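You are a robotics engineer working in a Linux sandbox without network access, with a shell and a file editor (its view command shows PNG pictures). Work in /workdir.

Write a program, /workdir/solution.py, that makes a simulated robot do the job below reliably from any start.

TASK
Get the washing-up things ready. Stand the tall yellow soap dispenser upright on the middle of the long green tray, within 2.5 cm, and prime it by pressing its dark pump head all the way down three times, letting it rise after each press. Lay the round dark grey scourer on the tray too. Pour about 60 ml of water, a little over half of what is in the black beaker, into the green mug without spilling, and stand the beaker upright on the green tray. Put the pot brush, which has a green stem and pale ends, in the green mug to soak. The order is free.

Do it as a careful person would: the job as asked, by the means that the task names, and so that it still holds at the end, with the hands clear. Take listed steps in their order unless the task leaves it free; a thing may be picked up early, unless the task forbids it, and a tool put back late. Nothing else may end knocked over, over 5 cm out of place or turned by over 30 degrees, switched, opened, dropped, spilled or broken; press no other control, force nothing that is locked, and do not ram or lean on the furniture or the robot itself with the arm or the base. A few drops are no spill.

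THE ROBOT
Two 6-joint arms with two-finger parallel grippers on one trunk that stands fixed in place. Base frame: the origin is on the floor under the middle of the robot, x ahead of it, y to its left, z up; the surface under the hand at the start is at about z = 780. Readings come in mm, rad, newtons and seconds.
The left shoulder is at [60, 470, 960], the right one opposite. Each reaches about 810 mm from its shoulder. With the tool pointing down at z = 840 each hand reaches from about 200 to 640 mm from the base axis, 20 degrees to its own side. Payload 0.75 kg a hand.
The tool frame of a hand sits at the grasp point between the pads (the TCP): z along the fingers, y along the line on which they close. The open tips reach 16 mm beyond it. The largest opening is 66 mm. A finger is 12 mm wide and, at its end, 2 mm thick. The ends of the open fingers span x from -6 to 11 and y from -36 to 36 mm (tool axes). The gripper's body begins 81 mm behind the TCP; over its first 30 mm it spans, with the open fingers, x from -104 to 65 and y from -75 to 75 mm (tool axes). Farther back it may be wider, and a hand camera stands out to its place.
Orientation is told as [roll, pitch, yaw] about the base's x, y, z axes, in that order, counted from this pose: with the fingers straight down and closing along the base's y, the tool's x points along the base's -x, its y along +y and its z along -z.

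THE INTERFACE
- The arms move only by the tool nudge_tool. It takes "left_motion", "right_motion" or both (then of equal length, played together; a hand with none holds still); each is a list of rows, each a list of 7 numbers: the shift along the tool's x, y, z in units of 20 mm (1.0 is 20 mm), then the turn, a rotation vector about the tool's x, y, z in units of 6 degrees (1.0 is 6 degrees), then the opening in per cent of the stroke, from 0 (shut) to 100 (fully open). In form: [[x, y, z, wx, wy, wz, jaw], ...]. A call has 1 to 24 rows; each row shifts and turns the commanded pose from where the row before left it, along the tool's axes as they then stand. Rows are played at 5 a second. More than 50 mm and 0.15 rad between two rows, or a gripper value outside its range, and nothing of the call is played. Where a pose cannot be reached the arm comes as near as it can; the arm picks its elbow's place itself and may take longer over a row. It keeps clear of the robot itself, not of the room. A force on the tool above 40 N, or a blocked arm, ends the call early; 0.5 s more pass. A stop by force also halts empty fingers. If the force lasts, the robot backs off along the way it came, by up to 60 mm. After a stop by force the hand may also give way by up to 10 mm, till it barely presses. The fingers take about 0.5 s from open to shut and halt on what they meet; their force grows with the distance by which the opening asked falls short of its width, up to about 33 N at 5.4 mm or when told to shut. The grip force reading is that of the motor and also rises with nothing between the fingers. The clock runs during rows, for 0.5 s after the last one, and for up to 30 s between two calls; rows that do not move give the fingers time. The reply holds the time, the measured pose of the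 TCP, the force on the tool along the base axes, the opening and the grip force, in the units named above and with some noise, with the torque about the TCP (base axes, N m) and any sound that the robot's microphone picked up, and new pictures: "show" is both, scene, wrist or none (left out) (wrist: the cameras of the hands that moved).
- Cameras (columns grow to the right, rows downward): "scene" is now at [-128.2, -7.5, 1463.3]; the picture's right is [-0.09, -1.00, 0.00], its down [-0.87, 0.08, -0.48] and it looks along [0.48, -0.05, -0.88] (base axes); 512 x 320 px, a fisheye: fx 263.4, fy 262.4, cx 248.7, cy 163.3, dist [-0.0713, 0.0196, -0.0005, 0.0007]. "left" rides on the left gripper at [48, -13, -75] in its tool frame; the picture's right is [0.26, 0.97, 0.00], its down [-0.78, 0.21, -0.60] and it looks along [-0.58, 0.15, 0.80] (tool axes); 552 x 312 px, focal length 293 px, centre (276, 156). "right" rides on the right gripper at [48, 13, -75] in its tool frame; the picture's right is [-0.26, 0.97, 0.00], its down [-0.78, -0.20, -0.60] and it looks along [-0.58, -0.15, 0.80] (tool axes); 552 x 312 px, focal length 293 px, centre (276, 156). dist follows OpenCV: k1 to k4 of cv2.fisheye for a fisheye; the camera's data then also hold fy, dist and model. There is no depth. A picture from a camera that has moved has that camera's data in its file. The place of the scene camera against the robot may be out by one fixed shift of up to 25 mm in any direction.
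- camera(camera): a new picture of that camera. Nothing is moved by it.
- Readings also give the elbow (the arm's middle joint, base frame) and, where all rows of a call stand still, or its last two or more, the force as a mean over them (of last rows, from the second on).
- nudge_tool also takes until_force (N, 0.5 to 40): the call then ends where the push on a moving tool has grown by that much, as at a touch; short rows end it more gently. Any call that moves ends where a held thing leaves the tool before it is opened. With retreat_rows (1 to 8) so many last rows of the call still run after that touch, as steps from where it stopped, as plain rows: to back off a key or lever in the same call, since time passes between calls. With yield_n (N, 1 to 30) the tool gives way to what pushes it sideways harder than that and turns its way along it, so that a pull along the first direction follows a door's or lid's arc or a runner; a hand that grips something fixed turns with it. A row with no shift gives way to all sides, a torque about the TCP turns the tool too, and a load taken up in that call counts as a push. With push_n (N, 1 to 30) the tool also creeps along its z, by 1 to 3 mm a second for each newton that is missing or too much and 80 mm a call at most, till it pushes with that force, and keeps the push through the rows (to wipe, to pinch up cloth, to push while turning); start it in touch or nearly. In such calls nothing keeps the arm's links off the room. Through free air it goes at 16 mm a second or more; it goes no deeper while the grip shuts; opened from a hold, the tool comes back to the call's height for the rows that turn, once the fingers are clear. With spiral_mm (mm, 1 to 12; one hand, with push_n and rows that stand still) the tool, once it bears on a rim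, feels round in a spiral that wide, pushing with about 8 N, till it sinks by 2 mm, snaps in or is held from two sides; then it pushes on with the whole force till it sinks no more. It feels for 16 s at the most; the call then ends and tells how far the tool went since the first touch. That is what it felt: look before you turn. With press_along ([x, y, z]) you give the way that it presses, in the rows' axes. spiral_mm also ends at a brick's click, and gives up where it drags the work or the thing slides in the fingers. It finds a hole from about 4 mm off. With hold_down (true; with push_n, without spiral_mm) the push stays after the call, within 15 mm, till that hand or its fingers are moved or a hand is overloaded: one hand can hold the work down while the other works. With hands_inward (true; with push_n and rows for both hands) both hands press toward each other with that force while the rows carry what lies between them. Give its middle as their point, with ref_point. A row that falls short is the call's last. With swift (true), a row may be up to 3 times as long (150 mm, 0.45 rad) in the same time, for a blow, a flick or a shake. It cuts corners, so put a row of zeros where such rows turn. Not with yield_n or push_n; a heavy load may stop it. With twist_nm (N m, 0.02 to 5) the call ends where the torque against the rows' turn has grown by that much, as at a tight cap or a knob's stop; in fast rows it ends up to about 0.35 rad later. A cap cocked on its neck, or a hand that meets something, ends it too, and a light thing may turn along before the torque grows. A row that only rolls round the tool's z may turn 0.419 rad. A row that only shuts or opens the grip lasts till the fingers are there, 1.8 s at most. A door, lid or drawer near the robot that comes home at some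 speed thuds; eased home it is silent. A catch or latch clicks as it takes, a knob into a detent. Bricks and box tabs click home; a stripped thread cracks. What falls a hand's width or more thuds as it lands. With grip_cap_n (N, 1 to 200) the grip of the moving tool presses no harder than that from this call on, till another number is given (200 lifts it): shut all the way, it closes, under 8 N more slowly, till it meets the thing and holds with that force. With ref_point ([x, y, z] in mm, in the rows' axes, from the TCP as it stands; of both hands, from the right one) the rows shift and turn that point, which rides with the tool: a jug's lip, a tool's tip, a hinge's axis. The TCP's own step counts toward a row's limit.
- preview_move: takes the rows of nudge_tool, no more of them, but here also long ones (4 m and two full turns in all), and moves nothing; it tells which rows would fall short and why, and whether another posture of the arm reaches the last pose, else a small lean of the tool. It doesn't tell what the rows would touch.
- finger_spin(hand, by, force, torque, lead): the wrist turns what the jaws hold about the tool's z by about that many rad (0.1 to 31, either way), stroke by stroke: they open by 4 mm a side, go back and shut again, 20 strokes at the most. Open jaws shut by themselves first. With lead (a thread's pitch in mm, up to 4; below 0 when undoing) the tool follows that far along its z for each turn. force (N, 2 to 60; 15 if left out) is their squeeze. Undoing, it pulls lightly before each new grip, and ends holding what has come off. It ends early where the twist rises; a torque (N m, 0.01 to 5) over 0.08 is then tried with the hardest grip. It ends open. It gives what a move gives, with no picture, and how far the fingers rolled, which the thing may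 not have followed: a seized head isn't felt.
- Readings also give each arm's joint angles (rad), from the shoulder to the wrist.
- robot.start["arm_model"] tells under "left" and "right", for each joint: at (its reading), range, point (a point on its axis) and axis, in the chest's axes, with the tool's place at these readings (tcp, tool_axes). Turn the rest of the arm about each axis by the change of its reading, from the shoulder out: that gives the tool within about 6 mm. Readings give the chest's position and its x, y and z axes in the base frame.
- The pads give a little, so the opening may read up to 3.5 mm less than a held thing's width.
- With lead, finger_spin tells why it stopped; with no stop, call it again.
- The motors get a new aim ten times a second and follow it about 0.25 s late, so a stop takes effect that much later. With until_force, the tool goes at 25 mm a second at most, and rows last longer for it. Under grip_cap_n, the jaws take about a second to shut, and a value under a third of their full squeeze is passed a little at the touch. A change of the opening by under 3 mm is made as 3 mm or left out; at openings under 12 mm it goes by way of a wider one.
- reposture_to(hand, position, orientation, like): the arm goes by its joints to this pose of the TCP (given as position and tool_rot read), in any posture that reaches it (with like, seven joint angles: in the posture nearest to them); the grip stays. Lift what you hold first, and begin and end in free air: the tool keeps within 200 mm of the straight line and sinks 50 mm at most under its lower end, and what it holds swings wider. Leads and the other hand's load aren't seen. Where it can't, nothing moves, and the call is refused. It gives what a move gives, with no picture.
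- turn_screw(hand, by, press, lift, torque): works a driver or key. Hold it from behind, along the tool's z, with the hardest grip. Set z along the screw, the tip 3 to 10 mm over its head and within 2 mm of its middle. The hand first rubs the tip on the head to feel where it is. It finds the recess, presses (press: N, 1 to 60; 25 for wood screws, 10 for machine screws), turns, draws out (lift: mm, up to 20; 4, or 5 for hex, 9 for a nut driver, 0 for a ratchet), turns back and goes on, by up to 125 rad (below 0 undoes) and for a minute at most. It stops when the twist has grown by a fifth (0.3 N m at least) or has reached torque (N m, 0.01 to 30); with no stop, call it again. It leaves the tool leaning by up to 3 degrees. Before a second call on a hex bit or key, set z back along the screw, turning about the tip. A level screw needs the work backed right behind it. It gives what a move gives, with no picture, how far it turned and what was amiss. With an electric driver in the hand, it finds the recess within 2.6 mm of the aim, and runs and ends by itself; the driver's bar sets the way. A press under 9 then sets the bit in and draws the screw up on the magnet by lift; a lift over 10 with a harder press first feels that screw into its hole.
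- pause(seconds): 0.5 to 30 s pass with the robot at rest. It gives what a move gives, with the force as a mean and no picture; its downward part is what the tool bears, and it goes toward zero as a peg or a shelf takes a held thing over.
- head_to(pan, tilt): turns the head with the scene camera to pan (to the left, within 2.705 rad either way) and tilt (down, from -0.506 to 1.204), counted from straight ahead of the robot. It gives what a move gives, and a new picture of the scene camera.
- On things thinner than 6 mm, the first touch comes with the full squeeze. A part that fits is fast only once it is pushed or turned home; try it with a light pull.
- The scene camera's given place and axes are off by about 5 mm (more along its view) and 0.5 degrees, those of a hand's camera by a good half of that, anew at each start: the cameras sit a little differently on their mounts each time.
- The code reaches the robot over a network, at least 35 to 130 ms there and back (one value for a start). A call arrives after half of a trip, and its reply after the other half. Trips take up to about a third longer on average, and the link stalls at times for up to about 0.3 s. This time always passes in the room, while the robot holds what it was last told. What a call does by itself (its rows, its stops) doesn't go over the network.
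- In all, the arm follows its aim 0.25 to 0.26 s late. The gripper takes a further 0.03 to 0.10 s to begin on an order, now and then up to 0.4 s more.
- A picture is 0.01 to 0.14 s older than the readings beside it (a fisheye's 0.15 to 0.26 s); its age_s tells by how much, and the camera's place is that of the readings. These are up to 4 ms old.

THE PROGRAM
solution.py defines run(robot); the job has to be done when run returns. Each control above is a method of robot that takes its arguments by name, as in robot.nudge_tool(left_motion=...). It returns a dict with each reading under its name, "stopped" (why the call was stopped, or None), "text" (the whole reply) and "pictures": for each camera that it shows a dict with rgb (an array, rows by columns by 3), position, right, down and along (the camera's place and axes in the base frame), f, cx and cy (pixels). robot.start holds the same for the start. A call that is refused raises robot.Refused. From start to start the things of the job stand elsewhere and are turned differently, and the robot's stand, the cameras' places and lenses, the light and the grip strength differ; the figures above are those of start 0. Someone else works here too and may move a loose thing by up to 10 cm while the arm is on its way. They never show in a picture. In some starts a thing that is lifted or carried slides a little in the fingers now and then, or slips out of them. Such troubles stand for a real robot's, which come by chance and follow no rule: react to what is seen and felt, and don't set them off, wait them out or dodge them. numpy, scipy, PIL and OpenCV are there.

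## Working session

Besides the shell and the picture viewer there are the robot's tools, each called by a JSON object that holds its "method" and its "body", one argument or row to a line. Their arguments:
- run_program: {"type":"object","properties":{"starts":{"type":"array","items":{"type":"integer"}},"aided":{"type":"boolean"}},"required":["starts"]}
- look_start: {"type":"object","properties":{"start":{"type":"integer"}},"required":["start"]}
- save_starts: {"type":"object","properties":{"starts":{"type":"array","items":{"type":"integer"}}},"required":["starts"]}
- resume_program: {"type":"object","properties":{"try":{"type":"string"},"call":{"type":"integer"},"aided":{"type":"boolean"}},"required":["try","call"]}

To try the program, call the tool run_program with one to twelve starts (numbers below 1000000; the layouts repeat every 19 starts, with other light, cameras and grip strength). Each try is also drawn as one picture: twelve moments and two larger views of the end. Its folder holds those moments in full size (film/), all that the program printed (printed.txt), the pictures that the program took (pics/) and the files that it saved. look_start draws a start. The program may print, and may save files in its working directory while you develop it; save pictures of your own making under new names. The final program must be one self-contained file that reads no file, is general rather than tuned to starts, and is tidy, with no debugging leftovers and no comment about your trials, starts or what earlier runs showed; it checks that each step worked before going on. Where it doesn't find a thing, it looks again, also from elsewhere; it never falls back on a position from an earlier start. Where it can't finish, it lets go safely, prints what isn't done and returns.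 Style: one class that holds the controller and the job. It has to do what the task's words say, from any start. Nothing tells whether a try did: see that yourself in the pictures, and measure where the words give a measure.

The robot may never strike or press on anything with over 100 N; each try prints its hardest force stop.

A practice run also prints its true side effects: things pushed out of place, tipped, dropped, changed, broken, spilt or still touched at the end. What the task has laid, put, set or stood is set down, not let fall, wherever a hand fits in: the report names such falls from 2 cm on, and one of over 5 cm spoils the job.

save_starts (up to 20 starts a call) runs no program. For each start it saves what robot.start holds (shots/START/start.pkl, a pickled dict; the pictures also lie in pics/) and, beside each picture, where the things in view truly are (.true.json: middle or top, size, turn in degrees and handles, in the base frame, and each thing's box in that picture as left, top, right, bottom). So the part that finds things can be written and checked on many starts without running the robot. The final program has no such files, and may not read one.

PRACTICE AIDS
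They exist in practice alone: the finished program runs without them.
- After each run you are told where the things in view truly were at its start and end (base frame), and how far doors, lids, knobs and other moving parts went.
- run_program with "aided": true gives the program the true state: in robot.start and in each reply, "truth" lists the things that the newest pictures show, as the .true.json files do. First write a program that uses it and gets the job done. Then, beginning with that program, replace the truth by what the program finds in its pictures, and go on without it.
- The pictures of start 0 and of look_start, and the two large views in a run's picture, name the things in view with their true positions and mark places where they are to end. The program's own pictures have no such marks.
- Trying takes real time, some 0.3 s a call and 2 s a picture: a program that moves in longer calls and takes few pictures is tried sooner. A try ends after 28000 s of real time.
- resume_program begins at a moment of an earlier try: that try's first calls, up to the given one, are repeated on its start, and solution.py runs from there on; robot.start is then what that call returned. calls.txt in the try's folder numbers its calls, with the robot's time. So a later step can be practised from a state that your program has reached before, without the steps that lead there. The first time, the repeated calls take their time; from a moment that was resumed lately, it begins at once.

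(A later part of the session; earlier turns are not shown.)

```bash
cd /workdir; cat src/p1_head* src/p2_geom* src/p3_shapes* src/p3b*
```

```text
"""Get the washing-up things ready.

The places of the things and the errors of the cameras and joints are kept in one Kalman filter,
which is fed by fitting the things' outlines to every picture. Grasps, set-downs and the pour are
chosen from many candidates by reach and clearance, and are played as joint paths that allow for
the joints' sag and friction. Lengths are in mm and angles in rad.
"""
import collections
import contextlib
import itertools
from types import SimpleNamespace

import cv2
import numpy as np
from scipy import ndimage
from scipy.sparse import csgraph
from scipy.spatial.transform import Rotation

X, Y, Z = range(3)
DEG = np.pi / 180

# The robot.
HANDS = ("left", "right")
SIDE = {"left": 1, "right": -1}
OTHER = {"left": "right", "right": "left"}
SHOULDER = {"left": np.array([60.0, 470, 960]), "right": np.array([60.0, -470, 960])}
UPPER_ARM, FOREARM, HAND, ELBOW_SET = 305.9, 300.0, 199.7, 0.1967
JOINT_LOW = np.array([-3.054, -1.815, 0.035, -3.054, 0.06, -3.054])  # the wrist is never straightened
JOINT_HIGH = np.array([3.054, 1.222, 3.107, 3.054, 2.199, 3.054])
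FRICTION = np.array([0.2, 0.4, 0.5, 0.2, 0.28, 0.25]) * DEG
FRICTION_BY_REACH = np.array([0, 0.74, 0, 0, 0, 0]) * DEG / 500
SAG_BY_REACH = np.array([0, 1.42, 0.37, 0, 0, 0]) * DEG / 500
TRIM_RANGE = np.array([[[-3], [-0.3]], [[3], [1.5]]]) * DEG  # of the sag and the friction learnt on the way
OPENING = 66.0
HEAD_TILT = 0.82
PLATFORM = np.array([156.0, 848])  # the x and z of the upper front edge of the robot's body
MAST = np.array([-130.0, 0, 150])  # the x, y and radius of the robot's neck and head
EYE = np.array([48.0, -13, -74])  # the left hand's camera, in the tool frame
PAD = 3.5  # the middle of the fingertips, along the tool's x
TIP = np.array([8.0, 0, 16])  # the lower edge of the shut fingertips, in the tool frame
# Balls (x, y, z, radius) in the tool frame that cover the open fingers and the rest of the hand.
HAND_BALLS = np.array([(x, side * y, z, r) for side in (-1, 1) for x, y, z, r in
                       [(3.5, 36, 10, 6), (4, 39, -8, 9), (5, 44, -30, 15), (4, 48, -58, 22)]]
                      + [(0, y, -95, 20) for y in (-58, -30, 0, 30, 58)]
                      + [(-82, 0, -104, 27), (-48, 0, -108, 29), (46, -12, -92, 20), (46, 12, -92, 20),
                         (0, 0, -128, 42), (0, 0, -165, 40), (0, 0, -200, 38)])
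# The outlines of the open fingertips as the left hand's camera sees them, in the tool frame.
FINGER_EDGES = np.array([[(21.2, -33, -17.9), (9.1, -33, 15.9), (-1.3, -33, 15.9), (-3.5, -33, -9.2)],
                         [(-7.3, 33, -10.0), (-1.9, 33, 16.6), (8.5, 33, 16.7), (20.3, 33, -21.3)]])
# What the fingers hide from the left hand's camera when open and when shut, in units of its focal length.
FINGER_OUTLINES = np.array([[[(-1.2, -0.27), (-0.29, -0.345), (-0.29, -0.16), (-0.89, 0.8), (-1.2, 0.8)],
                             [(0.31, -0.19), (1.2, 0.26), (1.2, 0.8), (0.37, 0.8), (0.235, -0.05)]],
                            [[(-1.2, -0.33), (0.05, -0.27), (0.05, -0.09), (-0.15, 0.8), (-1.2, 0.8)],
                             [(-0.01, -0.26), (1.2, 0.2), (1.2, 0.8), (0.05, 0.8), (-0.03, -0.12)]]])

# The table and the things on it.
TABLE = 780.0
WORK_AREA = (200, 720), (-570, 480)  # the ranges of x and y
FLOOR = 4.0  # the thickness of the tray's, the mug's and the beaker's floor
# The colours of things against the table's wood, as mixtures of normal distributions:
# weight, then the middle and the spread of (redness, greenness, lightness).
COLOURS = {
    "wood": [(0.45, (-0.02, 0.02, 0.11), (0.035, 0.045, 0.1)), (0.36, (0.02, 0, -0.1), (0.035, 0.045, 0.12)),
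             (0.13, (0.04, 0, -0.59), (0.06, 0.06, 0.25)), (0.06, (-0.08, 0, 0.28), (0.04, 0.05, 0.14))],
    "other": [(1.0, (-0.1, 0, -0.3), (0.4, 0.4, 0.8))],
    "yellow": [(0.6, (-0.13, 0.43, -0.12), (0.05, 0.08, 0.23)), (0.32, (-0.01, 0.31, -0.61), (0.06, 0.11, 0.22)),
               (0.08, (-0.26, 0.56, -0.66), (0.07, 0.1, 0.34))],
    "green": [(0.48, (-0.44, 0.49, -0.1), (0.055, 0.06, 0.24)), (0.32, (-0.33, 0.35, -0.07), (0.06, 0.07, 0.25)),
              (0.11, (-0.34, 0.54, -0.9), (0.17, 0.16, 0.35)), (0.09, (-0.13, 0.2, -0.4), (0.07, 0.08, 0.21))],
    "black": [(0.44, (-0.23, 0.04, -1.42), (0.07, 0.14, 0.45)), (0.38, (-0.06, -0.03, -1.07), (0.09, 0.08, 0.31)),
              (0.18, (-0.34, 0.42, -1.32), (0.06, 0.14, 0.31))],
    "grey": [(0.72, (-0.26, -0.02, -0.45), (0.04, 0.04, 0.2)), (0.17, (-0.14, -0.05, -0.74), (0.07, 0.05, 0.4)),
             (0.11, (-0.32, 0.18, -0.74), (0.04, 0.1, 0.32))],
    "pale": [(0.77, (-0.3, -0.01, 0.45), (0.04, 0.04, 0.13)), (0.23, (-0.23, 0, 0.05), (0.08, 0.07, 0.25))],
    "stem": [(0.6, (-0.77, 0.97, -0.38), (0.14, 0.19, 0.2)), (0.4, (-1.06, 1.32, -0.6), (0.21, 0.24, 0.29))],
}


def turn(axis, angle):
    """Homogeneous rotations about a coordinate axis."""
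    angle = np.asarray(angle, float)
    out = np.zeros(angle.shape + (4, 4)) + np.eye(4)
    i, j = (axis + 1) % 3, (axis + 2) % 3
    out[..., i, i] = out[..., j, j] = np.cos(angle)
    out[..., j, i] = np.sin(angle)
    out[..., i, j] = -np.sin(angle)
    return out


def shift(x, y=None, z=None):
    """Homogeneous translations, from vectors or from their three components."""
    offset = np.asarray(x, float) if y is None else np.stack(np.broadcast_arrays(x, y, z), -1)
    out = np.zeros(offset.shape[:-1] + (4, 4)) + np.eye(4)
    out[..., :3, 3] = offset
    return out


def from_vector(vector):
    """Poses from (shift, rotation vector)."""
    out = shift(vector[..., :3])
    out[..., :3, :3] = Rotation.from_rotvec(vector[..., 3:]).as_matrix()
    return out


def to_vector(pose):
    return np.concatenate([pose[..., :3, 3], Rotation.from_matrix(pose[..., :3, :3]).as_rotvec()], -1)


def place_of(pose):
    return pose[..., :3, 3]


def transform(pose, points):
    return points @ np.swapaxes(pose[..., :3, :3], -1, -2) + pose[..., None, :3, 3]


def unit(vector):
    return vector / (np.linalg.norm(vector, axis=-1, keepdims=True) + 1e-9)


def excess(value, limit, scale):
    """Squared overshoot of a limit, in units of scale."""
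    return (np.maximum(value - limit, 0) / scale) ** 2


def aimed(point, azimuth, dip):
    """Tool poses at point that close level and point along azimuth, dip below the horizon."""
    return shift(point) @ turn(Z, azimuth) @ turn(Y, np.pi / 2 + np.asarray(dip))


def bearing(hand, point):
    offset = point - SHOULDER[hand]
    return np.arctan2(offset[..., Y], offset[..., X])


def links(hand, joints):
    """Poses of the elbow, the wrist and the tool."""
    q, sign = np.moveaxis(joints, -1, 0), -SIDE[hand]
    elbow = shift(SHOULDER[hand]) @ turn(Z, sign * q[0]) @ turn(Y, q[1] + ELBOW_SET) @ shift(0, 0, UPPER_ARM)
    wrist = elbow @ turn(Y, q[2] - ELBOW_SET) @ shift(0, 0, FOREARM)
    return elbow, wrist, wrist @ turn(Z, sign * q[3]) @ turn(Y, q[4]) @ turn(Z, sign * q[5]) @ shift(0, 0, HAND)


def forward(hand, joints):
    return links(hand, joints)[2]


def inverse(hand, tool):
    """Joint angles for tool poses, always with the wrist bent the same way; NaN if too far."""
    wrist = place_of(tool) - HAND * tool[..., :3, Z] - SHOULDER[hand]
    span = np.linalg.norm(wrist, axis=-1)
    waist = np.arctan2(wrist[..., Y], wrist[..., X])
    with np.errstate(invalid="ignore"):
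        lean = np.arccos(wrist[..., Z] / span)
        upper = lean - np.arccos((UPPER_ARM ** 2 + span ** 2 - FOREARM ** 2) / (2 * UPPER_ARM * span))
        fore = lean + np.arccos((FOREARM ** 2 + span ** 2 - UPPER_ARM ** 2) / (2 * FOREARM * span))
    rest = turn(Y, -fore) @ turn(Z, -waist) @ tool
    sign = -SIDE[hand]
    return np.stack(np.broadcast_arrays(
        sign * waist, upper - ELBOW_SET, fore - upper + ELBOW_SET,
        sign * np.arctan2(rest[..., Y, Z], rest[..., X, Z]), np.arccos(np.clip(rest[..., Z, Z], -1, 1)),
        sign * np.arctan2(rest[..., Z, Y], -rest[..., Z, X])), -1)


def strain(joints):
    """The cost of postures that stretch the arm, straighten the wrist, lean far back or near a joint's end."""
    return (excess(-joints[..., 2], -0.85, 0.22) + excess(-joints[..., 4], -0.42, 0.13) + excess(-joints[..., 1], 0.4, 0.1)
            + excess(np.maximum(joints - JOINT_HIGH, JOINT_LOW - joints).max(-1), -0.2, 0.1))


def between(start, end, spacing=12.0):
    """Poses along the straight way from start (left out) to end."""
    step = to_vector(np.linalg.inv(start) @ end)
    count = int(max(np.linalg.norm(step[:3]) / spacing, np.linalg.norm(step[3:]) / 0.06)) + 1
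    return start @ from_vector(np.outer(np.arange(1, count + 1) / count, step))


def refine(path, spacing):
    """A joint path with points put in, so that no joint steps farther than spacing."""
    pieces = [np.linspace(a, b, int(np.abs(b - a).max() / spacing) + 2)[1:] for a, b in zip(path, path[1:])]
    return np.vstack([path[:1], *pieces])


def lathe(*rings):
    """Points on a round body, from rings (radius, height)."""
    angles = np.linspace(0, 2 * np.pi, 48, endpoint=False)
    return np.array([(r * np.cos(a), r * np.sin(a), z) for r, z in rings for a in angles])


def slab(*layers, middle=0.0):
    """Points on a block, from layers (half length, half width, corner radius, height)."""
    return np.array([(middle + sx * (x - r + r * np.cos(a)), sy * (y - r + r * np.sin(a)), z)
                     for x, y, r, z in layers for sx in (-1, 1) for sy in (-1, 1)
                     for a in np.linspace(0, np.pi / 2, 5)])


def bar(half_length, half_width, bottom, top, middle=0.0):
    """Points on a level bar with rounded edges."""
    return slab(*[(half_length - inset, half_width - inset, 3.5 - inset, z) for inset, z in
                  [(3, bottom), (0, bottom + 3), (0, top - 3), (3, top)]], middle=middle)


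def part(points, colour, use="find, fit"):
    """A convex part; its outline serves to "find" the thing, see it from "near", "fit" it finely or tell its "turn"."""
    return SimpleNamespace(points=points, colour=colour, use=use)


# Each thing's parts, in a frame at the middle of its foot.
PARTS = {
    "tray": [part(slab((118, 43, 16.7, 0), (120, 47.5, 20.7, 16)), "green", "find, fit, turn")],
    "dispenser": [part(lathe((27.1, 0), (27.1, 148.6)), "yellow"),
                  part(lathe((27.1, 148.6), (11.8, 192.4)), "yellow", "find, fit, near"),
                  part(lathe((11.8, 192.4), (12.5, 215)), None),
                  part(bar(30.5, 9.5, 239.5, 251, middle=17.5), "black", "near, turn")],
    "mug": [part(lathe((31.7, 0), (39.8, 95)), "green"),
            part(slab((17, 4.5, 2, 70), (17, 4.5, 2, 79), middle=51), "green", "turn"),
            part(slab((4, 4.5, 2, 28), (4, 4.5, 2, 72), middle=64), "green", "turn")],
    "beaker": [part(lathe((25.2, 0), (31.8, 85)), "black")],
    "brush": [part(slab((18, 10.5, 3, 0), (19.2, 15, 3, 7), (19.2, 15, 3, 15), (17, 14, 3, 17.5)), "pale", "find, fit, turn"),
              part(lathe((5.9, 18.4), (6.5, 103)), "stem", "find"),
              part(bar(18, 7.2, 103, 118), "pale", "find, turn")],
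    "scourer": [part(lathe((20.3, 0), (26.6, 8), (26.6, 18), (15.5, 26)), "grey")],
}
# A brush that has fallen over is a shape of its own; LYING is its foot in a frame under its middle.
BRUSHES = ("brush", "fallen brush")
LYING = shift(-59, 0, 15.5) @ turn(Y, 94 * DEG)
PARTS["fallen brush"] = [part(transform(LYING @ turn(Z, np.pi / 2), piece.points), piece.colour, "find, fit, turn")
                         for piece in PARTS["brush"]]
# The contrast from which a fit is taken for a thing that is being looked for.
SURE = {"tray": 0.6, "dispenser": 0.5, "mug": 0.55, "beaker": 0.5, "brush": 0.6, "scourer": 0.8, "fallen brush": 0.5}
HEIGHT = {name: max(piece.points[:, Z].max() for piece in parts) for name, parts in PARTS.items()}
# Upright cylinders (x, radius, bottom, top) that cover each thing.
COLUMNS = {
    "tray": [],
    "dispenser": [(0, 28, 0, 165), (0, 20, 165, 190), (0, 13, 190, 251), (20, 12, 239, 251), (38, 12, 239, 251)],
    "mug": [(0, 40, 0, 95), (55, 15, 20, 82)],
    "beaker": [(0, 32, 0, 85)],
    "brush": [(0, 25, 0, 19), (0, 7, 19, 103), (0, 21, 103, 118)],
    "scourer": [(0, 27, 0, 26)],
    "fallen brush": [(-50, 21, 0, 30), (-17, 16, 0, 19), (17, 16, 0, 17), (51, 20, 0, 15)],
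}
# The inside of the vessels: the radius at the table's height and at the rim.
INSIDE = {"beaker": (22.8, 29.4), "mug": (29.2, 37.3)}
# How the water differs from a vessel's wall in (redness, greenness, lightness).
WATER_SHADE = {"beaker": (0, 0, 1), "mug": (0.5, -1, 0)}

# How things are held: the height of the fingers' aim and how far the TCP stays short of it, the dips of the
# tool that will do, the opening that is read in the hold and that for letting go, and for setting down the
# height to come in at and the leeway.
GRASPS = {name: SimpleNamespace(height=height, short=short, dips=np.radians(dips), width=width, release=release,
                                hover=hover, leeway=leeway)
          for name, height, short, dips, width, release, hover, leeway in [
              ("dispenser", 199, -2, [3, 9, 15, 21], 22.3, 66, 58, 6),
              ("beaker", 39, 4, [26, 33, 40, 47, 54], 53.5, 66, 45, 4),
              ("brush", 110, -12, [38, 52, 66, 80], 14.9, 36, 45, 3),
              ("scourer", 16, 8, [32, 40, 48, 58, 70, 82], 53, 63, 45, 3),
              ("fallen brush", 110, 11, [4, 14, 24, 34], 35, 54, 45, 3)]}
HANGING = ("dispenser", "brush")  # held at the top, so that a small swing takes the foot far off
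AZIMUTHS = np.arange(-72, 73, 12) * DEG  # of the tool, counted from the line from the shoulder
VIEW_DIP = 60 * DEG
STAND_OFF = 65.0
CARRY_HEIGHT = 35.0  # things are carried low where there is room, so that a slip does little harm
SLIDE = 25.0  # how far down a thing is taken to have slid when the opening has changed
LIFTING_REACH = 560.0  # from the shoulder; farther out, the arm is slow to lift the heavy dispenser
TRAY_HALF = np.array([120, 47.5])
TRAY_END = 77.0  # from the tray's middle to the places of the beaker and the scourer
RELAY_COST = (5.0, 3.0)  # of a second move, for things that can fall over and for the scourer
HOPELESS = 20.0  # the cost from which a plan is not tried
PORTION = 60.0
POUR_GAP = 11.0
POUR_RATES = 9 * DEG, 15 * DEG  # down and up, in a row
POUR_LEAD = 11.7 * DEG  # how far a brisk pour tips beyond the tilt that would leave the rest in the beaker
POUR_SIDES = np.arange(-75, 76, 25) * DEG
PUMP_TRAVEL = 14.0
PRESSES = 3
MOST_FAILURES = 6
MOST_ROUNDS = 30

# What the filter estimates, and how far each may be out at first.
TURN_DOUBT = 0.3
DOUBT = {
    "scene": [15, 15, 15] + [0.6 * DEG] * 3,
    **{hand: [2, 2, 4] + [0.4 * DEG] * 3 for hand in HANDS},
    **{hand + " joints": np.array([1.5, 1.3, 1.6, 2.5, 2.5, 2.5]) * DEG for hand in HANDS},
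    "picture": [0.7, 0.7, 0.7] + [0.15 * DEG] * 3,
    "table": [3],
    **{name: [40, 40, TURN_DOUBT] for name in PARTS if name != "fallen brush"},
}
ENDS = np.cumsum([len(spread) for spread in DOUBT.values()])
SLOT = {key: slice(end - len(DOUBT[key]), end) for key, end in zip(DOUBT, ENDS)}
SLOT["fallen brush"] = SLOT["brush"]


def inner_radius(vessel, height):
    return np.interp(height, (0, HEIGHT[vessel]), INSIDE[vessel])


def volume(vessel, level):
    """The water in an upright vessel, in ml."""
    low, high = inner_radius(vessel, FLOOR), inner_radius(vessel, level)
    return np.pi * (level - FLOOR) * (low * low + low * high + high * high) / 3000


def brim_tilt(millilitres):
    """The tilt at which the beaker holds just so much."""
    tilts = np.linspace(90, 0, 46)[:, None] * DEG
    heights = np.linspace(FLOOR, HEIGHT["beaker"], 81)
    radii = inner_radius("beaker", heights)
    shore = np.clip((radii[-1] - (heights[-1] - heights) / np.tan(tilts + 1e-6)) / radii, -1, 1)
    wet = radii ** 2 * (np.arccos(shore) - shore * np.sqrt(1 - shore ** 2))
    return np.interp(millilitres, wet.mean(1) * np.ptp(heights) / 1000, tilts[:, 0])


def pouring(mug, heading, tilt, gap):
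    """Poses of the beaker, tipped toward heading, with its lip over the mug and its wall gap above the rim."""
    slope = 85.6 * DEG - tilt
    height = np.minimum(42 * np.tan(slope), HEIGHT["beaker"] * np.sin(slope)) + gap / np.maximum(np.cos(slope), 0.5)
    return (shift(mug) @ shift(0, 0, HEIGHT["mug"] + height) @ turn(Z, heading) @ turn(Y, tilt)
            @ shift(-31, 0, -HEIGHT["beaker"]))


def beside(mug, heading, height):
    """Poses of the upright beaker next to the mug, from which it tips toward heading."""
    return shift(mug) @ turn(Z, heading) @ shift(-100, 0, height)


def holds_on(name):
    """Tool poses on a thing, one for each dip, in a frame at its foot whose x is the tool's azimuth."""
    grasp = GRASPS[name]
    return aimed([0, 0, grasp.height], 0, grasp.dips) @ shift(-PAD, 0, -grasp.short)


def beyond_rim(tray, points):
    """How far outside the tray's rim points lie, seen from above; negative inside."""
    over = np.abs(transform(np.linalg.inv(tray), points)[..., :2]) - TRAY_HALF
    return np.linalg.norm(np.maximum(over, 0), axis=-1) + np.minimum(over.max(-1), 0)


def nearness(gap):
    """A cost that sets in as a gap narrows, and rises steeply once it is gone."""
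    return excess(-gap, -25, 25) + excess(-gap, 0, 4)


def project(view, camera, points):
    """The pixels and depths of points, seen from a camera pose."""
    local = (points - camera[..., None, :3, 3]) @ camera[..., :3, :3]
    depth = local[..., Z]
    flat = local[..., :2] / np.maximum(depth, 1)[..., None]
    if view.fisheye is not None:
        radius = np.hypot(flat[..., :1], flat[..., 1:]) + 1e-9
        angle = np.arctan(radius)
        flat = flat * (angle * np.polyval([*view.fisheye[::-1], 1], angle * angle) / radius)
    return flat * view.focal + view.centre, depth


def pick(image, pixels):
    """The image's values at the nearest pixels; beyond the border, the border's."""
    columns = np.clip(pixels[..., 0] + 0.5, 0, image.shape[1] - 1).astype(int)
    rows = np.clip(pixels[..., 1] + 0.5, 0, image.shape[0] - 1).astype(int)
    return image[rows, columns]


def profile(image, pixels, normals, offsets):
    """The image's values along the normals through pixels, smoothed sideways."""
    total = 0
    for side in (-1, 0, 1):
        grid = (pixels + side * normals[:, ::-1] * [1, -1])[:, None] + normals[:, None] * offsets[:, None]
        total = total + cv2.remap(image, grid.astype(np.float32), None, cv2.INTER_LINEAR,
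                                  borderMode=cv2.BORDER_REPLICATE)
    return total / 3


def hull_of(camera, points):
    """The corners of a convex body's outline, in order; None if it is mostly behind the camera."""
    local = (points - place_of(camera)) @ camera[:3, :3]
    ahead = local[:, Z] > 10
    if ahead.mean() < 0.6:
        return None
    flat = np.float32(1000 * local[ahead, :2] / local[ahead, 2:])
    return points[ahead][cv2.convexHull(flat, returnPoints=False)[:, 0]]


def rim_points(camera, corners, spacing):
    """Points spaced along an outline as it is seen (in rad), with its outward normals."""
    rays = corners - place_of(camera)
    ranges = np.linalg.norm(rays, axis=1)
    onward = np.roll(rays, -1, 0)
    lengths = np.linalg.norm(unit(onward) - unit(rays), axis=1) + 1e-9
    starts = np.cumsum(lengths) - lengths
    count = int(lengths.sum() / spacing) + 3
    marks = (np.arange(count) + 0.5) * lengths.sum() / count
    side = np.searchsorted(starts, marks) - 1
    share = (marks - starts[side]) / lengths[side]
    share = share * ranges[side] / (share * ranges[side] + (1 - share) * np.roll(ranges, -1)[side])
    return corners[side] + share[:, None] * (onward - rays)[side], unit(np.cross(onward, rays))[side]


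def within(camera, corners, points):
    """Whether points are seen inside an outline."""
    rays = corners - place_of(camera)
    return np.all(unit(points - place_of(camera)) @ unit(np.cross(np.roll(rays, -1, 0), rays)).T < 0.004, 1)


TURNS = np.arange(36) * 10 * DEG
RELIEF_STEP = 12.0
RELIEF_LEVELS = np.arange(15) * RELIEF_STEP
RELIEF_GRID = np.arange(204, 900, RELIEF_STEP), np.arange(-660, 661, RELIEF_STEP)


class Setback(Exception):
    """A step did not work; the job looks again and goes on from what it then finds."""


class WashingUp:
    """The controller and the job."""

    def __init__(self, robot):
        self.robot, self.readings = robot, robot.start
        self.state = np.zeros(ENDS[-1])
        self.doubt = np.diag(np.concatenate(list(DOUBT.values())) ** 2)
        self.things = {name: SimpleNamespace(found=False, doubtful=False, dropped=False, hand=None, grip=None,
                                             lift=0.0, votes=None) for name in PARTS if name in DOUBT}
        self.arms = {hand: SimpleNamespace(command=None, sliding=np.zeros(6), trim=np.zeros((2, 6)), bare_trim=None,
                                           stopped=False, jaw=100.0, width=None, release=None, goal=None,
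                                           seen_from=np.zeros(6))
                     for hand in HANDS}
        self.wood = {}
        self.cells = np.array([(x, y, TABLE) for x in RELIEF_GRID[X] for y in RELIEF_GRID[Y]])
        self.clear = np.zeros((len(RELIEF_LEVELS), len(self.cells)), bool)
        self.blocked = self.clear.copy()
        self.relief = np.where((self.cells[:, X] < 600) & (np.abs(self.cells[:, Y]) < 450), 0.0, 1.0)
        self.room = None
        self.in_mug, self.gauged, self.pours, self.presses = 0.0, True, 0, 0
        self.ready, self.task, self.failures = False, None, collections.Counter()
        self.random = np.random.default_rng(0)

    def balls(self, hand, joints, load=False):
        """Centres and radii of balls that cover the fingers, the hand and the arm, and with load what is held."""
        elbow, wrist, tool = links(hand, joints + self.joint_errors(hand))
        shares = np.linspace(0, 1, 7)[1:, None]
        elbow, wrist = place_of(elbow)[..., None, :], place_of(wrist)[..., None, :]
        centres = [transform(tool, HAND_BALLS[:, :3]), wrist + shares * (elbow - wrist),
                   elbow + shares[:3] * (SHOULDER[hand] - elbow)]
        radii = [HAND_BALLS[:, 3], [36] * 9]
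        name = load and self.held_by(hand)
        if name:
            body = np.array([(x, 0, z, radius) for x, radius, bottom, top in COLUMNS[name]
                             for z in np.arange(bottom + min(0.6 * radius, (top - bottom) / 2), top, radius)])
            centres.append(transform(tool @ self.things[name].grip, body[:, :3]))
            radii.append(body[:, 3])
        return np.concatenate(centres, -2), np.concatenate(radii)
```

```bash
cd /workdir; cat src/p4_see.py
```

```text
    # Seeing

    def table_top(self):
        return TABLE + self.state[SLOT["table"]][0]

    def stance(self, name, state=None):
        """The pose of a thing's foot."""
        state, thing = self.state if state is None else state, self.things[name]
        if thing.hand:
            return self.tool(thing.hand) @ thing.grip
        x, y, yaw = state[SLOT[name]]
        return shift(x, y, TABLE + state[SLOT["table"]][0] + thing.lift) @ turn(Z, yaw)

    def forget(self, key, spread):
        """Untie a part of the state from the rest, with a new doubt."""
        slot = SLOT[key]
        self.doubt[slot, :] = self.doubt[:, slot] = 0
        self.doubt[slot, slot] = np.diag(np.square(spread))

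    def camera_pose(self, view, state):
        pose = view.given @ from_vector(state[..., SLOT[view.camera]] + state[..., SLOT["picture"]])
        if view.camera == "scene":
            return pose
        return self.misreading(view.camera, view.joints, state[..., SLOT[view.camera + " joints"]]) @ pose

    def camera_slopes(self, view, state):
        """How the camera shifts and turns, in its own axes, with each part of the state."""
        moved = self.camera_pose(view, state + 1e-4 * np.eye(len(state)))
        return to_vector(np.linalg.inv(self.camera_pose(view, state)) @ moved).T / 1e-4

    def take(self, camera):
        """A new picture, with the likelihood of each colour at each pixel."""
        picture = self.robot.camera(camera=camera)["pictures"][camera]
        given = shift(picture["position"])
        left, _, right = np.linalg.svd(np.column_stack([picture["right"], picture["down"], picture["along"]]))
        given[:3, :3] = left @ right
        view = SimpleNamespace(camera=camera, given=given, rgb=picture["rgb"].astype(np.float32),
                               focal=np.array([picture["f"], picture.get("fy", picture["f"])]),
                               centre=np.array([picture["cx"], picture["cy"]]) - 0.5, fisheye=picture.get("dist"),
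                               joints=None if camera == "scene" else self.joints(camera))
        red, green, blue = np.moveaxis(np.log(cv2.GaussianBlur(view.rgb, (0, 0), 0.6) + 8), -1, 0)
        view.shades = np.dstack([red - green, 2.25 * green - blue - 1.25 * red, (red + green + blue) / 3])
        self.cover(view, self.state)
        view.eye = self.camera_pose(view, self.state)
        steep = unit(place_of(view.eye) - self.cells)[:, Z] > 0.42
        bare, depth = project(view, view.eye, self.cells[steep & (self.relief < 1)])
        bare = bare[(depth > 0) & (pick(view.owner, bare) < 0) & (pick(view.depth, bare) > 0)]
        if len(bare) > 40 or camera not in self.wood:
            self.wood[camera] = np.median(pick(view.shades, bare), 0) if len(bare) else self.wood["scene"]
        odds = {colour: sum(weight / np.prod(spread) * np.exp(-0.5 * np.sum(
            ((view.shades - self.wood[camera] - middle) / spread) ** 2, -1)) for weight, middle, spread in mixture)
            for colour, mixture in COLOURS.items()}
        view.colours = {colour: np.float32(odds[colour] / sum(
            (odds[rival] for rival in {colour, "wood", "green", "other"}), 1e-30)) for colour in odds}
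        return view

    def sight_fingers(self, hand):
        """Find where a hand's camera sits on its mount, from where it shows the open fingertips."""
        view, tool, mirror = self.take(hand), self.read_pose(hand), np.array([1, SIDE[hand], 1])
        starts, ends = FINGER_EDGES[:, :-1, None], FINGER_EDGES[:, 1:, None]
        points = starts + np.linspace(0.15, 0.85, 6)[:, None] * (ends - starts)
        outward = unit(np.cross(ends - starts, starts - EYE))
        seat = np.zeros(3)
        for step, counts, gap in ((1, (6, 6, 13), 1.2), (0.25, (6, 6, 8), 0.5)):
            seats = seat + step * np.array(list(itertools.product(*[range(-count, count + 1) for count in counts])))
            inner, outer = (pick(view.shades[..., 2], project(view, view.given @ shift(seats), transform(
                tool, mirror * (points + side * outward).reshape(-1, 3)))[0]) for side in (-gap, gap))
            contrast = np.clip(outer - inner, -0.2, 0.4).mean(1)
            seat = np.average(seats, 0, np.maximum(contrast - contrast.max() + 0.04, 0))
        if contrast.max() > 0.25:
            self.state[SLOT[hand]][:3] = seat
            self.forget(hand, [0.7, 0.7, 1] + DOUBT[hand][3:])

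    def cover(self, view, state):
        """Paint which thing or arm is expected in front at each pixel, and how far away."""
        camera, patches = self.camera_pose(view, state), []
        for name, thing in self.things.items():
            for piece in PARTS[name] if thing.found and not thing.doubtful else []:
                pixels, depth = project(view, camera, transform(self.stance(name, state), piece.points))
                if np.mean(depth > 10) >= 0.6:
                    patches.append((1e4 if name == "tray" else depth[depth > 10].mean(), list(PARTS).index(name),
                                    cv2.convexHull(np.float32(pixels[depth > 10]))))
        circle = np.column_stack([np.cos(np.arange(12) * np.pi / 6), np.sin(np.arange(12) * np.pi / 6)])
        for hand in set(HANDS) - {view.camera}:
            centres, radii = self.balls(hand, self.joints(hand))
            for pixel, depth, radius in zip(*project(view, camera, centres), radii):
                if depth > 2 * radius:
                    patches.append((depth, len(PARTS), pixel + circle * (radius + 14) * view.focal / depth))
        if view.camera in HANDS:
            shut = 1 - self.readings[view.camera + "_width"] / OPENING
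            for outline in (1 - shut) * FINGER_OUTLINES[0] + shut * FINGER_OUTLINES[1]:
                patches.append((0, len(PARTS), outline * [SIDE[view.camera], 1] * view.focal + view.centre))
        view.depth = np.full(view.rgb.shape[:2], 2e4, np.float32)
        view.owner = np.full(view.rgb.shape[:2], -1, np.float32)
        for depth, number, outline in sorted(patches, key=lambda patch: -patch[0]):
            outline = np.int32(np.clip(outline.reshape(-1, 2), -5000, 5000).round())
            for image, value in ((view.depth, depth), (view.owner, number)):
                cv2.fillConvexPoly(image, outline, float(value))
                cv2.polylines(image, [outline], True, float(value), 3 if depth else 12)
        view.depth[:2] = view.depth[-2:] = view.depth[:, :2] = view.depth[:, -2:] = 0

    def in_sight(self, view, name, pixels, depth):
        """Whether points of a thing can show; the mug does not show against the tray, which has its colour."""
        front, owner, names = pick(view.depth, pixels), pick(view.owner, pixels), list(PARTS)
        visible = (depth > 20) & (front > 0) & ((owner == names.index(name)) | (front > depth))
        return visible & (owner != names.index("tray")) if name == "mug" else visible

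    def outline(self, view, camera, name, stance, use, count):
        """About count points on a thing's outline: a list of (colour, points, normals, middle)."""
        hulls = [(piece, hull_of(camera, transform(stance, piece.points))) for piece in PARTS[name]]
        hulls = [(piece, corners) for piece, corners in hulls if corners is not None]
        chosen = [(piece, corners) for piece, corners in hulls if use in piece.use]
        length = sum(np.linalg.norm(np.diff(unit(corners - place_of(camera)), axis=0), axis=1).sum()
                     for _, corners in chosen)
        found = []
        for piece, corners in chosen:
            points, normals = rim_points(camera, corners, max(min(length, 1.8) / count, 1.5 / view.focal[0]))
            free = np.ones(len(points), bool)
            for other, other_corners in hulls:
                if other is not piece and (use != "turn" or other.use != use):
                    free &= ~within(camera, other_corners, points)
            if free.any():
                found.append((piece.colour, points[free], normals[free], transform(stance, piece.points).mean(0)))
        return found

    def match(self, view, cameras, name, stance, offsets=np.zeros(3), use="find"):
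        """How well a thing fits the picture, for several cameras or offsets: (contrast, share in sight)."""
        camera = cameras.reshape(-1, 4, 4)[0]
        total = seen = np.zeros(np.broadcast_shapes(cameras.shape[:-2], offsets.shape[:-1]))
        count = 0
        for colour, points, normals, middle in self.outline(view, camera, name, stance, use, 44):
            if colour is None:
                continue
            gap = np.maximum(2.5, 1.3 * np.linalg.norm(points - place_of(camera), axis=1) / view.focal[0])[:, None]
            room = np.sum((points - middle) * normals, 1, keepdims=True)
            inward = np.minimum(np.where(np.arange(len(points))[:, None] % 2, gap, 3 * gap), 0.8 * room)
            outward = np.where(np.arange(len(points))[:, None] % 2, 1.2 * gap, 3 * gap)
            inner, depth = project(view, cameras, points - inward * normals + offsets[..., None, :])
            outer, _ = project(view, cameras, points + outward * normals + offsets[..., None, :])
            visible = self.in_sight(view, name, inner, depth) & self.in_sight(view, name, outer, depth)
            contrast = pick(view.colours[colour], inner) - pick(view.colours[colour], outer)
            total, seen, count = total + np.sum(contrast * visible, -1), seen + visible.sum(-1), count + len(points)
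        count = np.clip(count, 1, 50)
        return total / np.maximum(seen, 0.35 * count), np.minimum(seen / count, 1)

    def search(self, view, camera, name, stance, reach, step, turns=(0,), use="find"):
        """The best fit of a thing near a stance: (contrast, share in sight, stance)."""
        ticks = np.arange(-(reach // step), reach // step + 1) * step
        offsets = np.array([(x, y, 0) for x in ticks for y in ticks], float)
        best = (-1, 0, stance)
        for angle in turns:
            turned = stance @ turn(Z, angle)
            contrast, share = self.match(view, camera, name, turned, offsets, use)
            index = np.argmax(contrast - 0.03 * np.linalg.norm(offsets, axis=1) / reach)
            if contrast[index] > best[0]:
                best = (contrast[index], share[index], shift(offsets[index]) @ turned)
        return best

    def hunt(self, view, camera, name, middles, reach, use="find"):
        """The best fit of a thing anywhere near some points."""
        sweep = {"tray": 180, "fallen brush": 360}.get(name, 0)
        coarse, fine = (np.arange(0, sweep, 15) * DEG, np.arange(-9, 10, 3) * DEG) if sweep else ((0,), (0,))
        step = 14 if name == "tray" else 4 if use == "near" else 7
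        starts = [shift(x, y, self.table_top()) @ turn(Z, self.state[SLOT[name]][2]) for x, y in middles]
        fits = sorted((self.search(view, camera, name, start, reach, step, coarse, use) for start in starts),
                      key=lambda fit: -fit[0])
        return max((self.search(view, camera, name, fit[2], 12, 3, fine, use) for fit in fits[:3]), key=lambda fit: fit[0])

    def align(self, view):
        """A state near the estimate in which the known things roughly fit the picture."""
        slopes = self.camera_slopes(view, self.state)
        spread = slopes @ self.doubt @ slopes.T
        if np.sqrt(np.trace(spread[3:, 3:])) < 1.2 * DEG:
            return self.state.copy()
        root, camera = np.linalg.cholesky(spread), self.camera_pose(view, self.state)
        best = np.zeros((1, 6))
        for count, scatter in ((5000, 1.15), (1500, 0.4), (1000, 0.2), (700, 0.1), (500, 0.05)):
            tries = np.vstack([best, self.random.choice(best, count) + scatter * self.random.normal(size=(count, 6))])
            cameras = camera @ from_vector(tries @ root.T)
            score = -0.012 * np.sum(tries ** 2, 1)
            for name in self.known():
                contrast, share = self.match(view, cameras, name, self.stance(name))
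                score += contrast * np.sqrt(share)
            best = tries[np.argsort(-score)[:count // 100]]
        return self.state + self.doubt @ slopes.T @ np.linalg.solve(spread, root @ best[0])

    def standing(self):
        return [name for name, thing in self.things.items() if thing.found and not thing.hand]

    def known(self):
        return [name for name in self.standing() if not self.things[name].doubtful]

    def rename(self, name, shape):
        """Note that a thing now has another shape."""
        self.things[shape] = self.things.pop(name)
        return shape

    def settle(self, name, stance, spread):
        """Note that a thing now stands about there."""
        thing = self.things[name]
        yaw = np.arctan2(stance[Y, X], stance[X, X])
        thing.votes = 0.25 * np.cos(TURNS - yaw) ** 9 * thing.found
        thing.found, thing.doubtful, thing.hand, thing.lift = True, False, None, 0.0
        for base in {"tray": (), "brush": ("tray", "mug")}.get(name, ("tray",)):
            if self.things[base].found and self.rests_on(base, place_of(stance)):
                thing.lift = FLOOR
        self.state[SLOT[name]] = *place_of(stance)[:2], yaw
        self.forget(name, [spread, spread, TURN_DOUBT])

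    def rests_on(self, base, point, margin=0):
        """Whether a point is on the tray, by a margin, or in the mug, where a brush may lean as far as the rim."""
        if base == "tray":
            return beyond_rim(self.stance(base), point[None])[0] < -margin
        return np.linalg.norm((point - place_of(self.stance(base)))[:2]) < INSIDE[base][1] + 5

    def track(self, view, camera, name):
        """The stance in which a picture shows a thing, where it is expected or round about; else None."""
        expected = self.stance(name)
        near = np.linalg.norm(place_of(camera - expected) - [0, 0, HEIGHT[name]]) < 210
        use = "near" if near and name == "dispenser" else "find"
        if self.match(view, camera, name, expected, use=use)[1] < 0.25:
            return None
        contrast, _, stance = self.search(view, camera, name, expected, 7.5, 1.5, use=use)
        if contrast < 0.75 and unit(place_of(camera) - place_of(expected))[Z] > 0.35:
            better, share, elsewhere = self.hunt(view, camera, name, [place_of(expected)[:2]], 120, use)
            margin = 0.1 if near and 12 < np.linalg.norm(place_of(elsewhere - expected)) < 40 else 0.2
            if better > max(contrast + margin, 0.9 * SURE[name]) and share > 0.4:
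                self.settle(name, elsewhere, 20)
                return elsewhere
        return stance if contrast > 0.6 * SURE[name] - 0.05 else None

    def discover(self, view, camera, name):
        """Search the whole table for a thing, a lost brush in either shape: (its shape, its stance or None)."""
        lost = self.things[name].found
        if lost and view.camera == "scene":
            return name, None
        middles = list(itertools.product(*[np.arange(low + 85, high, 175) for low, high in WORK_AREA]))
        (contrast, share, stance), shape = max(((self.hunt(view, camera, shape, middles, 91), shape) for shape in (
            BRUSHES if lost and name in BRUSHES else [name])), key=lambda choice: choice[0][0])
        if contrast < SURE[shape] or share < 0.5:
            return name, None
        self.settle(self.rename(name, shape), stance, 40)
        return shape, stance

    def watch_grip(self, hand, views):
        """See whether a hanging thing has slid or swung in the fingers, from these views and the hand's own."""
        name, tool = self.held_by(hand), self.tool(hand)
        grip, swings = self.things[name].grip, np.arange(-20, 21, 2) * DEG
        slides = np.array(list(itertools.product(range(-6, 7, 3), range(-39, 22, 3))))
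        offsets = slides @ [np.cross([0, 1, 0], grip[:3, Z]), grip[:3, Z]]
        fit = -0.3 * np.abs(swings)[:, None] - np.abs(slides) @ [0.008, 0.002]
        for view in *views, self.take(hand):
            use = "near" if view.camera == hand and name == "dispenser" else "find"
            contrast, share = np.stack([self.match(view, view.eye, name, tool @ turn(Y, swing) @ grip,
                                                   offsets @ tool[:3, :3].T, use) for swing in swings], 1)
            fit += contrast * np.sqrt(share)
        if fit.max() > fit[len(swings) // 2, np.abs(slides).max(1) <= 3].max() + 0.12:
            weights = np.exp((fit - fit.max()) / 0.03)
            weights /= weights.sum()
            self.things[name].grip = shift(weights.sum(0) @ offsets) @ turn(Y, weights.sum(1) @ swings) @ grip

    def vote_on_turn(self, view, guess, name):
        """Weigh how a thing is turned, by its handle, nozzle or long side."""
        thing, camera, slot = self.things[name], self.camera_pose(view, guess), SLOT[name].stop - 1
        foot = shift(place_of(self.stance(name, guess)))
        weight = min(1, 300 / np.linalg.norm(place_of(foot) - place_of(camera)))
        fits = np.array([self.match(view, camera, name, foot @ turn(Z, angle), use="turn") for angle in TURNS])
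        thing.votes += weight * (fits[:, 0] - 0.15) * np.sqrt(fits[:, 1])
        best = TURNS[thing.votes.argmax()]
        agreement = np.cos(best - guess[slot])
        if name in ("mug", "dispenser") or (agreement if name == "fallen brush" else abs(agreement)) < 0.95:
            self.state[slot] = guess[slot] = best
            self.doubt[slot, :] = self.doubt[:, slot] = 0
            self.doubt[slot, slot] = TURN_DOUBT ** 2

    def find_edges(self, view, colour, pixels, normals, reach):
        """How far along the normals the picture's edges lie, and how clear they are (0 to 1)."""
        offsets = np.arange(-reach - 1.5, reach + 1.6, 0.5)
        shades = profile(view.shades, pixels, normals, offsets) * [1.5, 0.9, 0.6]
        strength = np.linalg.norm(shades[:, 6:] - shades[:, :-6], axis=2)
        if colour:
            likeness = profile(view.colours[colour], pixels, normals, offsets)
            strength *= 0.5 + np.clip(likeness[:, :-6] - likeness[:, 6:], -0.3, 1)
        offsets = offsets[3:-3]
        best = np.argmax(strength * np.exp(-0.5 * (offsets / reach) ** 2), 1)
        across = profile(view.rgb, pixels + normals * offsets[best, None], normals, np.arange(-2.5, 2.6, 0.5))
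        inner, outer = across[:, :2].mean(1, keepdims=True), across[:, -2:].mean(1, keepdims=True)
        blend = np.clip(np.sum((across - outer) * (inner - outer), 2) / (np.sum((inner - outer) ** 2, 2) + 1), 0, 1)
        return offsets[best] + blend.sum(1) / 2 - 2.57, np.clip(strength[np.arange(len(best)), best] / 0.25, 0, 1)

    def edge_equations(self, view, guess, name, slopes, reach):
        """What a thing's edges say about the state: (slopes, misses, weights), in pixels."""
        camera, stance = self.camera_pose(view, guess), self.stance(name, guess)
        equations = []
        for colour, points, normals, _ in self.outline(view, camera, name, stance, "fit", 160):
            pixels, depth = project(view, camera, points)
            nudged = [project(view, camera, points + 0.1 * way)[0] - pixels
                      for way in (*np.eye(3), np.cross(normals, unit(points - place_of(camera))), normals)]
            across = unit(nudged[3][:, ::-1] * [1, -1])
            across *= np.sign(np.sum(across * nudged[4], 1, keepdims=True))
            visible = np.all([self.in_sight(view, name, pixels + side * across, depth) for side in (-3, 3)], 0)
            if not visible.any():
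                continue
            pull = np.column_stack([np.sum(step * across, 1) / 0.1 for step in nudged[:3]])
            rows = -np.hstack([pull @ camera[:3, :3], np.cross(points - place_of(camera), pull) @ camera[:3, :3]]) @ slopes
            rows[:, SLOT["table"]] = pull[:, 2:]
            rows[:, SLOT[name]][:, :2] = pull[:, :2]
            if name in ("tray", *BRUSHES):
                rows[:, SLOT[name]][:, 2] = np.cross(points - place_of(stance), pull)[:, Z]
            misses, clarity = self.find_edges(view, colour, pixels, across, reach)
            weights = clarity ** 2 / (0.45 ** 2 + (0.35 * view.focal[0] / depth) ** 2)
            equations.append((rows[visible], misses[visible], weights[visible]))
        if not equations:
            return np.zeros((0, len(guess))), np.zeros(0), np.zeros(0)
        rows, misses, weights = (np.concatenate(column) for column in zip(*equations))
        return rows, misses, weights * min(0.35, 16 / len(rows))

    def fit_outlines(self, view, guess, names):
        """Update the filter from the edges of these things."""
        prior = np.linalg.inv(self.doubt)
        for reach in (4, 3, 2, 2) if view.camera == "scene" else (8, 6, 4, 3, 2):
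            slopes = self.camera_slopes(view, guess)
            rows, misses, weights = (np.concatenate(column) for column in zip(
                *[self.edge_equations(view, guess, name, slopes, reach) for name in names]))
            step = np.zeros(len(guess))
            for _ in range(4):
                trusted = rows.T * weights / (1 + ((misses - rows @ step) / (0.4 * reach)) ** 2)
                knowledge = prior + trusted @ rows
                step = np.linalg.solve(knowledge, trusted @ misses + prior @ (self.state - guess))
            guess = guess + step
        self.state, self.doubt = guess, np.linalg.inv(knowledge)

    def carve(self, view):
        """Lower the relief of the clutter wherever the picture shows wood or a known thing beyond it."""
        pixels, depth = project(view, view.eye, self.cells + RELIEF_LEVELS[:, None, None] * [0, 0, 1])
        owner, front = pick(view.owner, pixels), pick(view.depth, pixels)
        wood = pick(cv2.blur(view.colours["wood"], (3, 3)), pixels) > 0.5
        open_view = (depth > 30) & (front > depth)
        self.clear |= open_view & np.where(owner < 0, wood, owner < len(PARTS))
        self.blocked |= open_view & (owner < 0) & ~wood
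        solid = np.cumprod(self.blocked & ~self.clear, 0)
        self.relief = solid.sum(0) * RELIEF_LEVELS[1]
        self.room = None

    def look(self, camera):
        """Take a picture and learn from it; the view's "seen" names the things that it showed."""
        self.state[SLOT["picture"]] = 0
        self.forget("picture", np.multiply(DOUBT["picture"], 0.3 if camera == "scene" else 1))
        drift = np.zeros(len(self.state))
        if camera in HANDS:
            arm = self.arms[camera]
            drift[SLOT[camera + " joints"]] = 0.15 * DEG * min(1, np.linalg.norm(self.joints(camera) - arm.seen_from))
            arm.seen_from = self.joints(camera)
        for name in self.things:
            drift[SLOT[name]] = 0.3, 0.3, 0.1 * DEG
        self.doubt += np.diag(drift ** 2)
        view = self.take(camera)
        guess, view.seen = self.align(view), []
        known = self.known()
        for name in known + [name for name, thing in self.things.items() if name not in known and not thing.hand]:
            self.cover(view, guess)
            eye = self.camera_pose(view, guess)
            name, stance = (name, self.track(view, eye, name)) if name in known else self.discover(view, eye, name)
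            if stance is not None:
                view.seen.append(name)
                guess[SLOT[name]] = *place_of(stance)[:2], self.state[SLOT[name]][2]
                if any("turn" in piece.use for piece in PARTS[name]):
                    self.vote_on_turn(view, guess, name)
        if view.seen:
            self.cover(view, guess)
            self.fit_outlines(view, guess, view.seen)
            view.eye = self.camera_pose(view, self.state)
            self.cover(view, self.state)
            self.carve(view)
        return view

    def water_in(self, view, vessel):
        """The ml of water that a picture shows in a vessel, or None if the water's edge is not clear."""
        camera = np.linalg.inv(self.stance(vessel)) @ view.eye
        eye, rim = place_of(camera), HEIGHT[vessel]
        angles = np.arctan2(-eye[Y], -eye[X]) + np.linspace(-1, 1, 31)
        ring = np.column_stack([np.cos(angles), np.sin(angles), 0 * angles])
        shade = view.shades @ np.float32(WATER_SHADE[vessel])
        levels, steps = np.arange(FLOOR, rim - 10, 0.25), []
        for level in levels:
            points = ring * inner_radius(vessel, level) + [0, 0, level]
            pixels, depth = project(view, camera, points)
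            through = points + (eye - points) * (rim - level) / (eye[Z] - level)
            visible = self.in_sight(view, vessel, pixels, depth) & (np.hypot(*through.T[:2]) < INSIDE[vessel][1] - 3)
            across = profile(shade, pixels, unit(project(view, camera, points + ring)[0] - pixels), np.array([-1, 1]))
            steps.append(np.clip(across[:, 0] - across[:, 1], -0.2, 0.8)[visible].sum() / max(visible.sum(), 15))
        steps = np.array(steps)
        peak = (steps > 0.7 * steps.max()) & (np.abs(levels - levels[steps.argmax()]) < 6)
        if steps.max() < 0.1:
            return None
        return volume(vessel, np.average(levels[peak], weights=steps[peak] - 0.7 * steps.max()))
```

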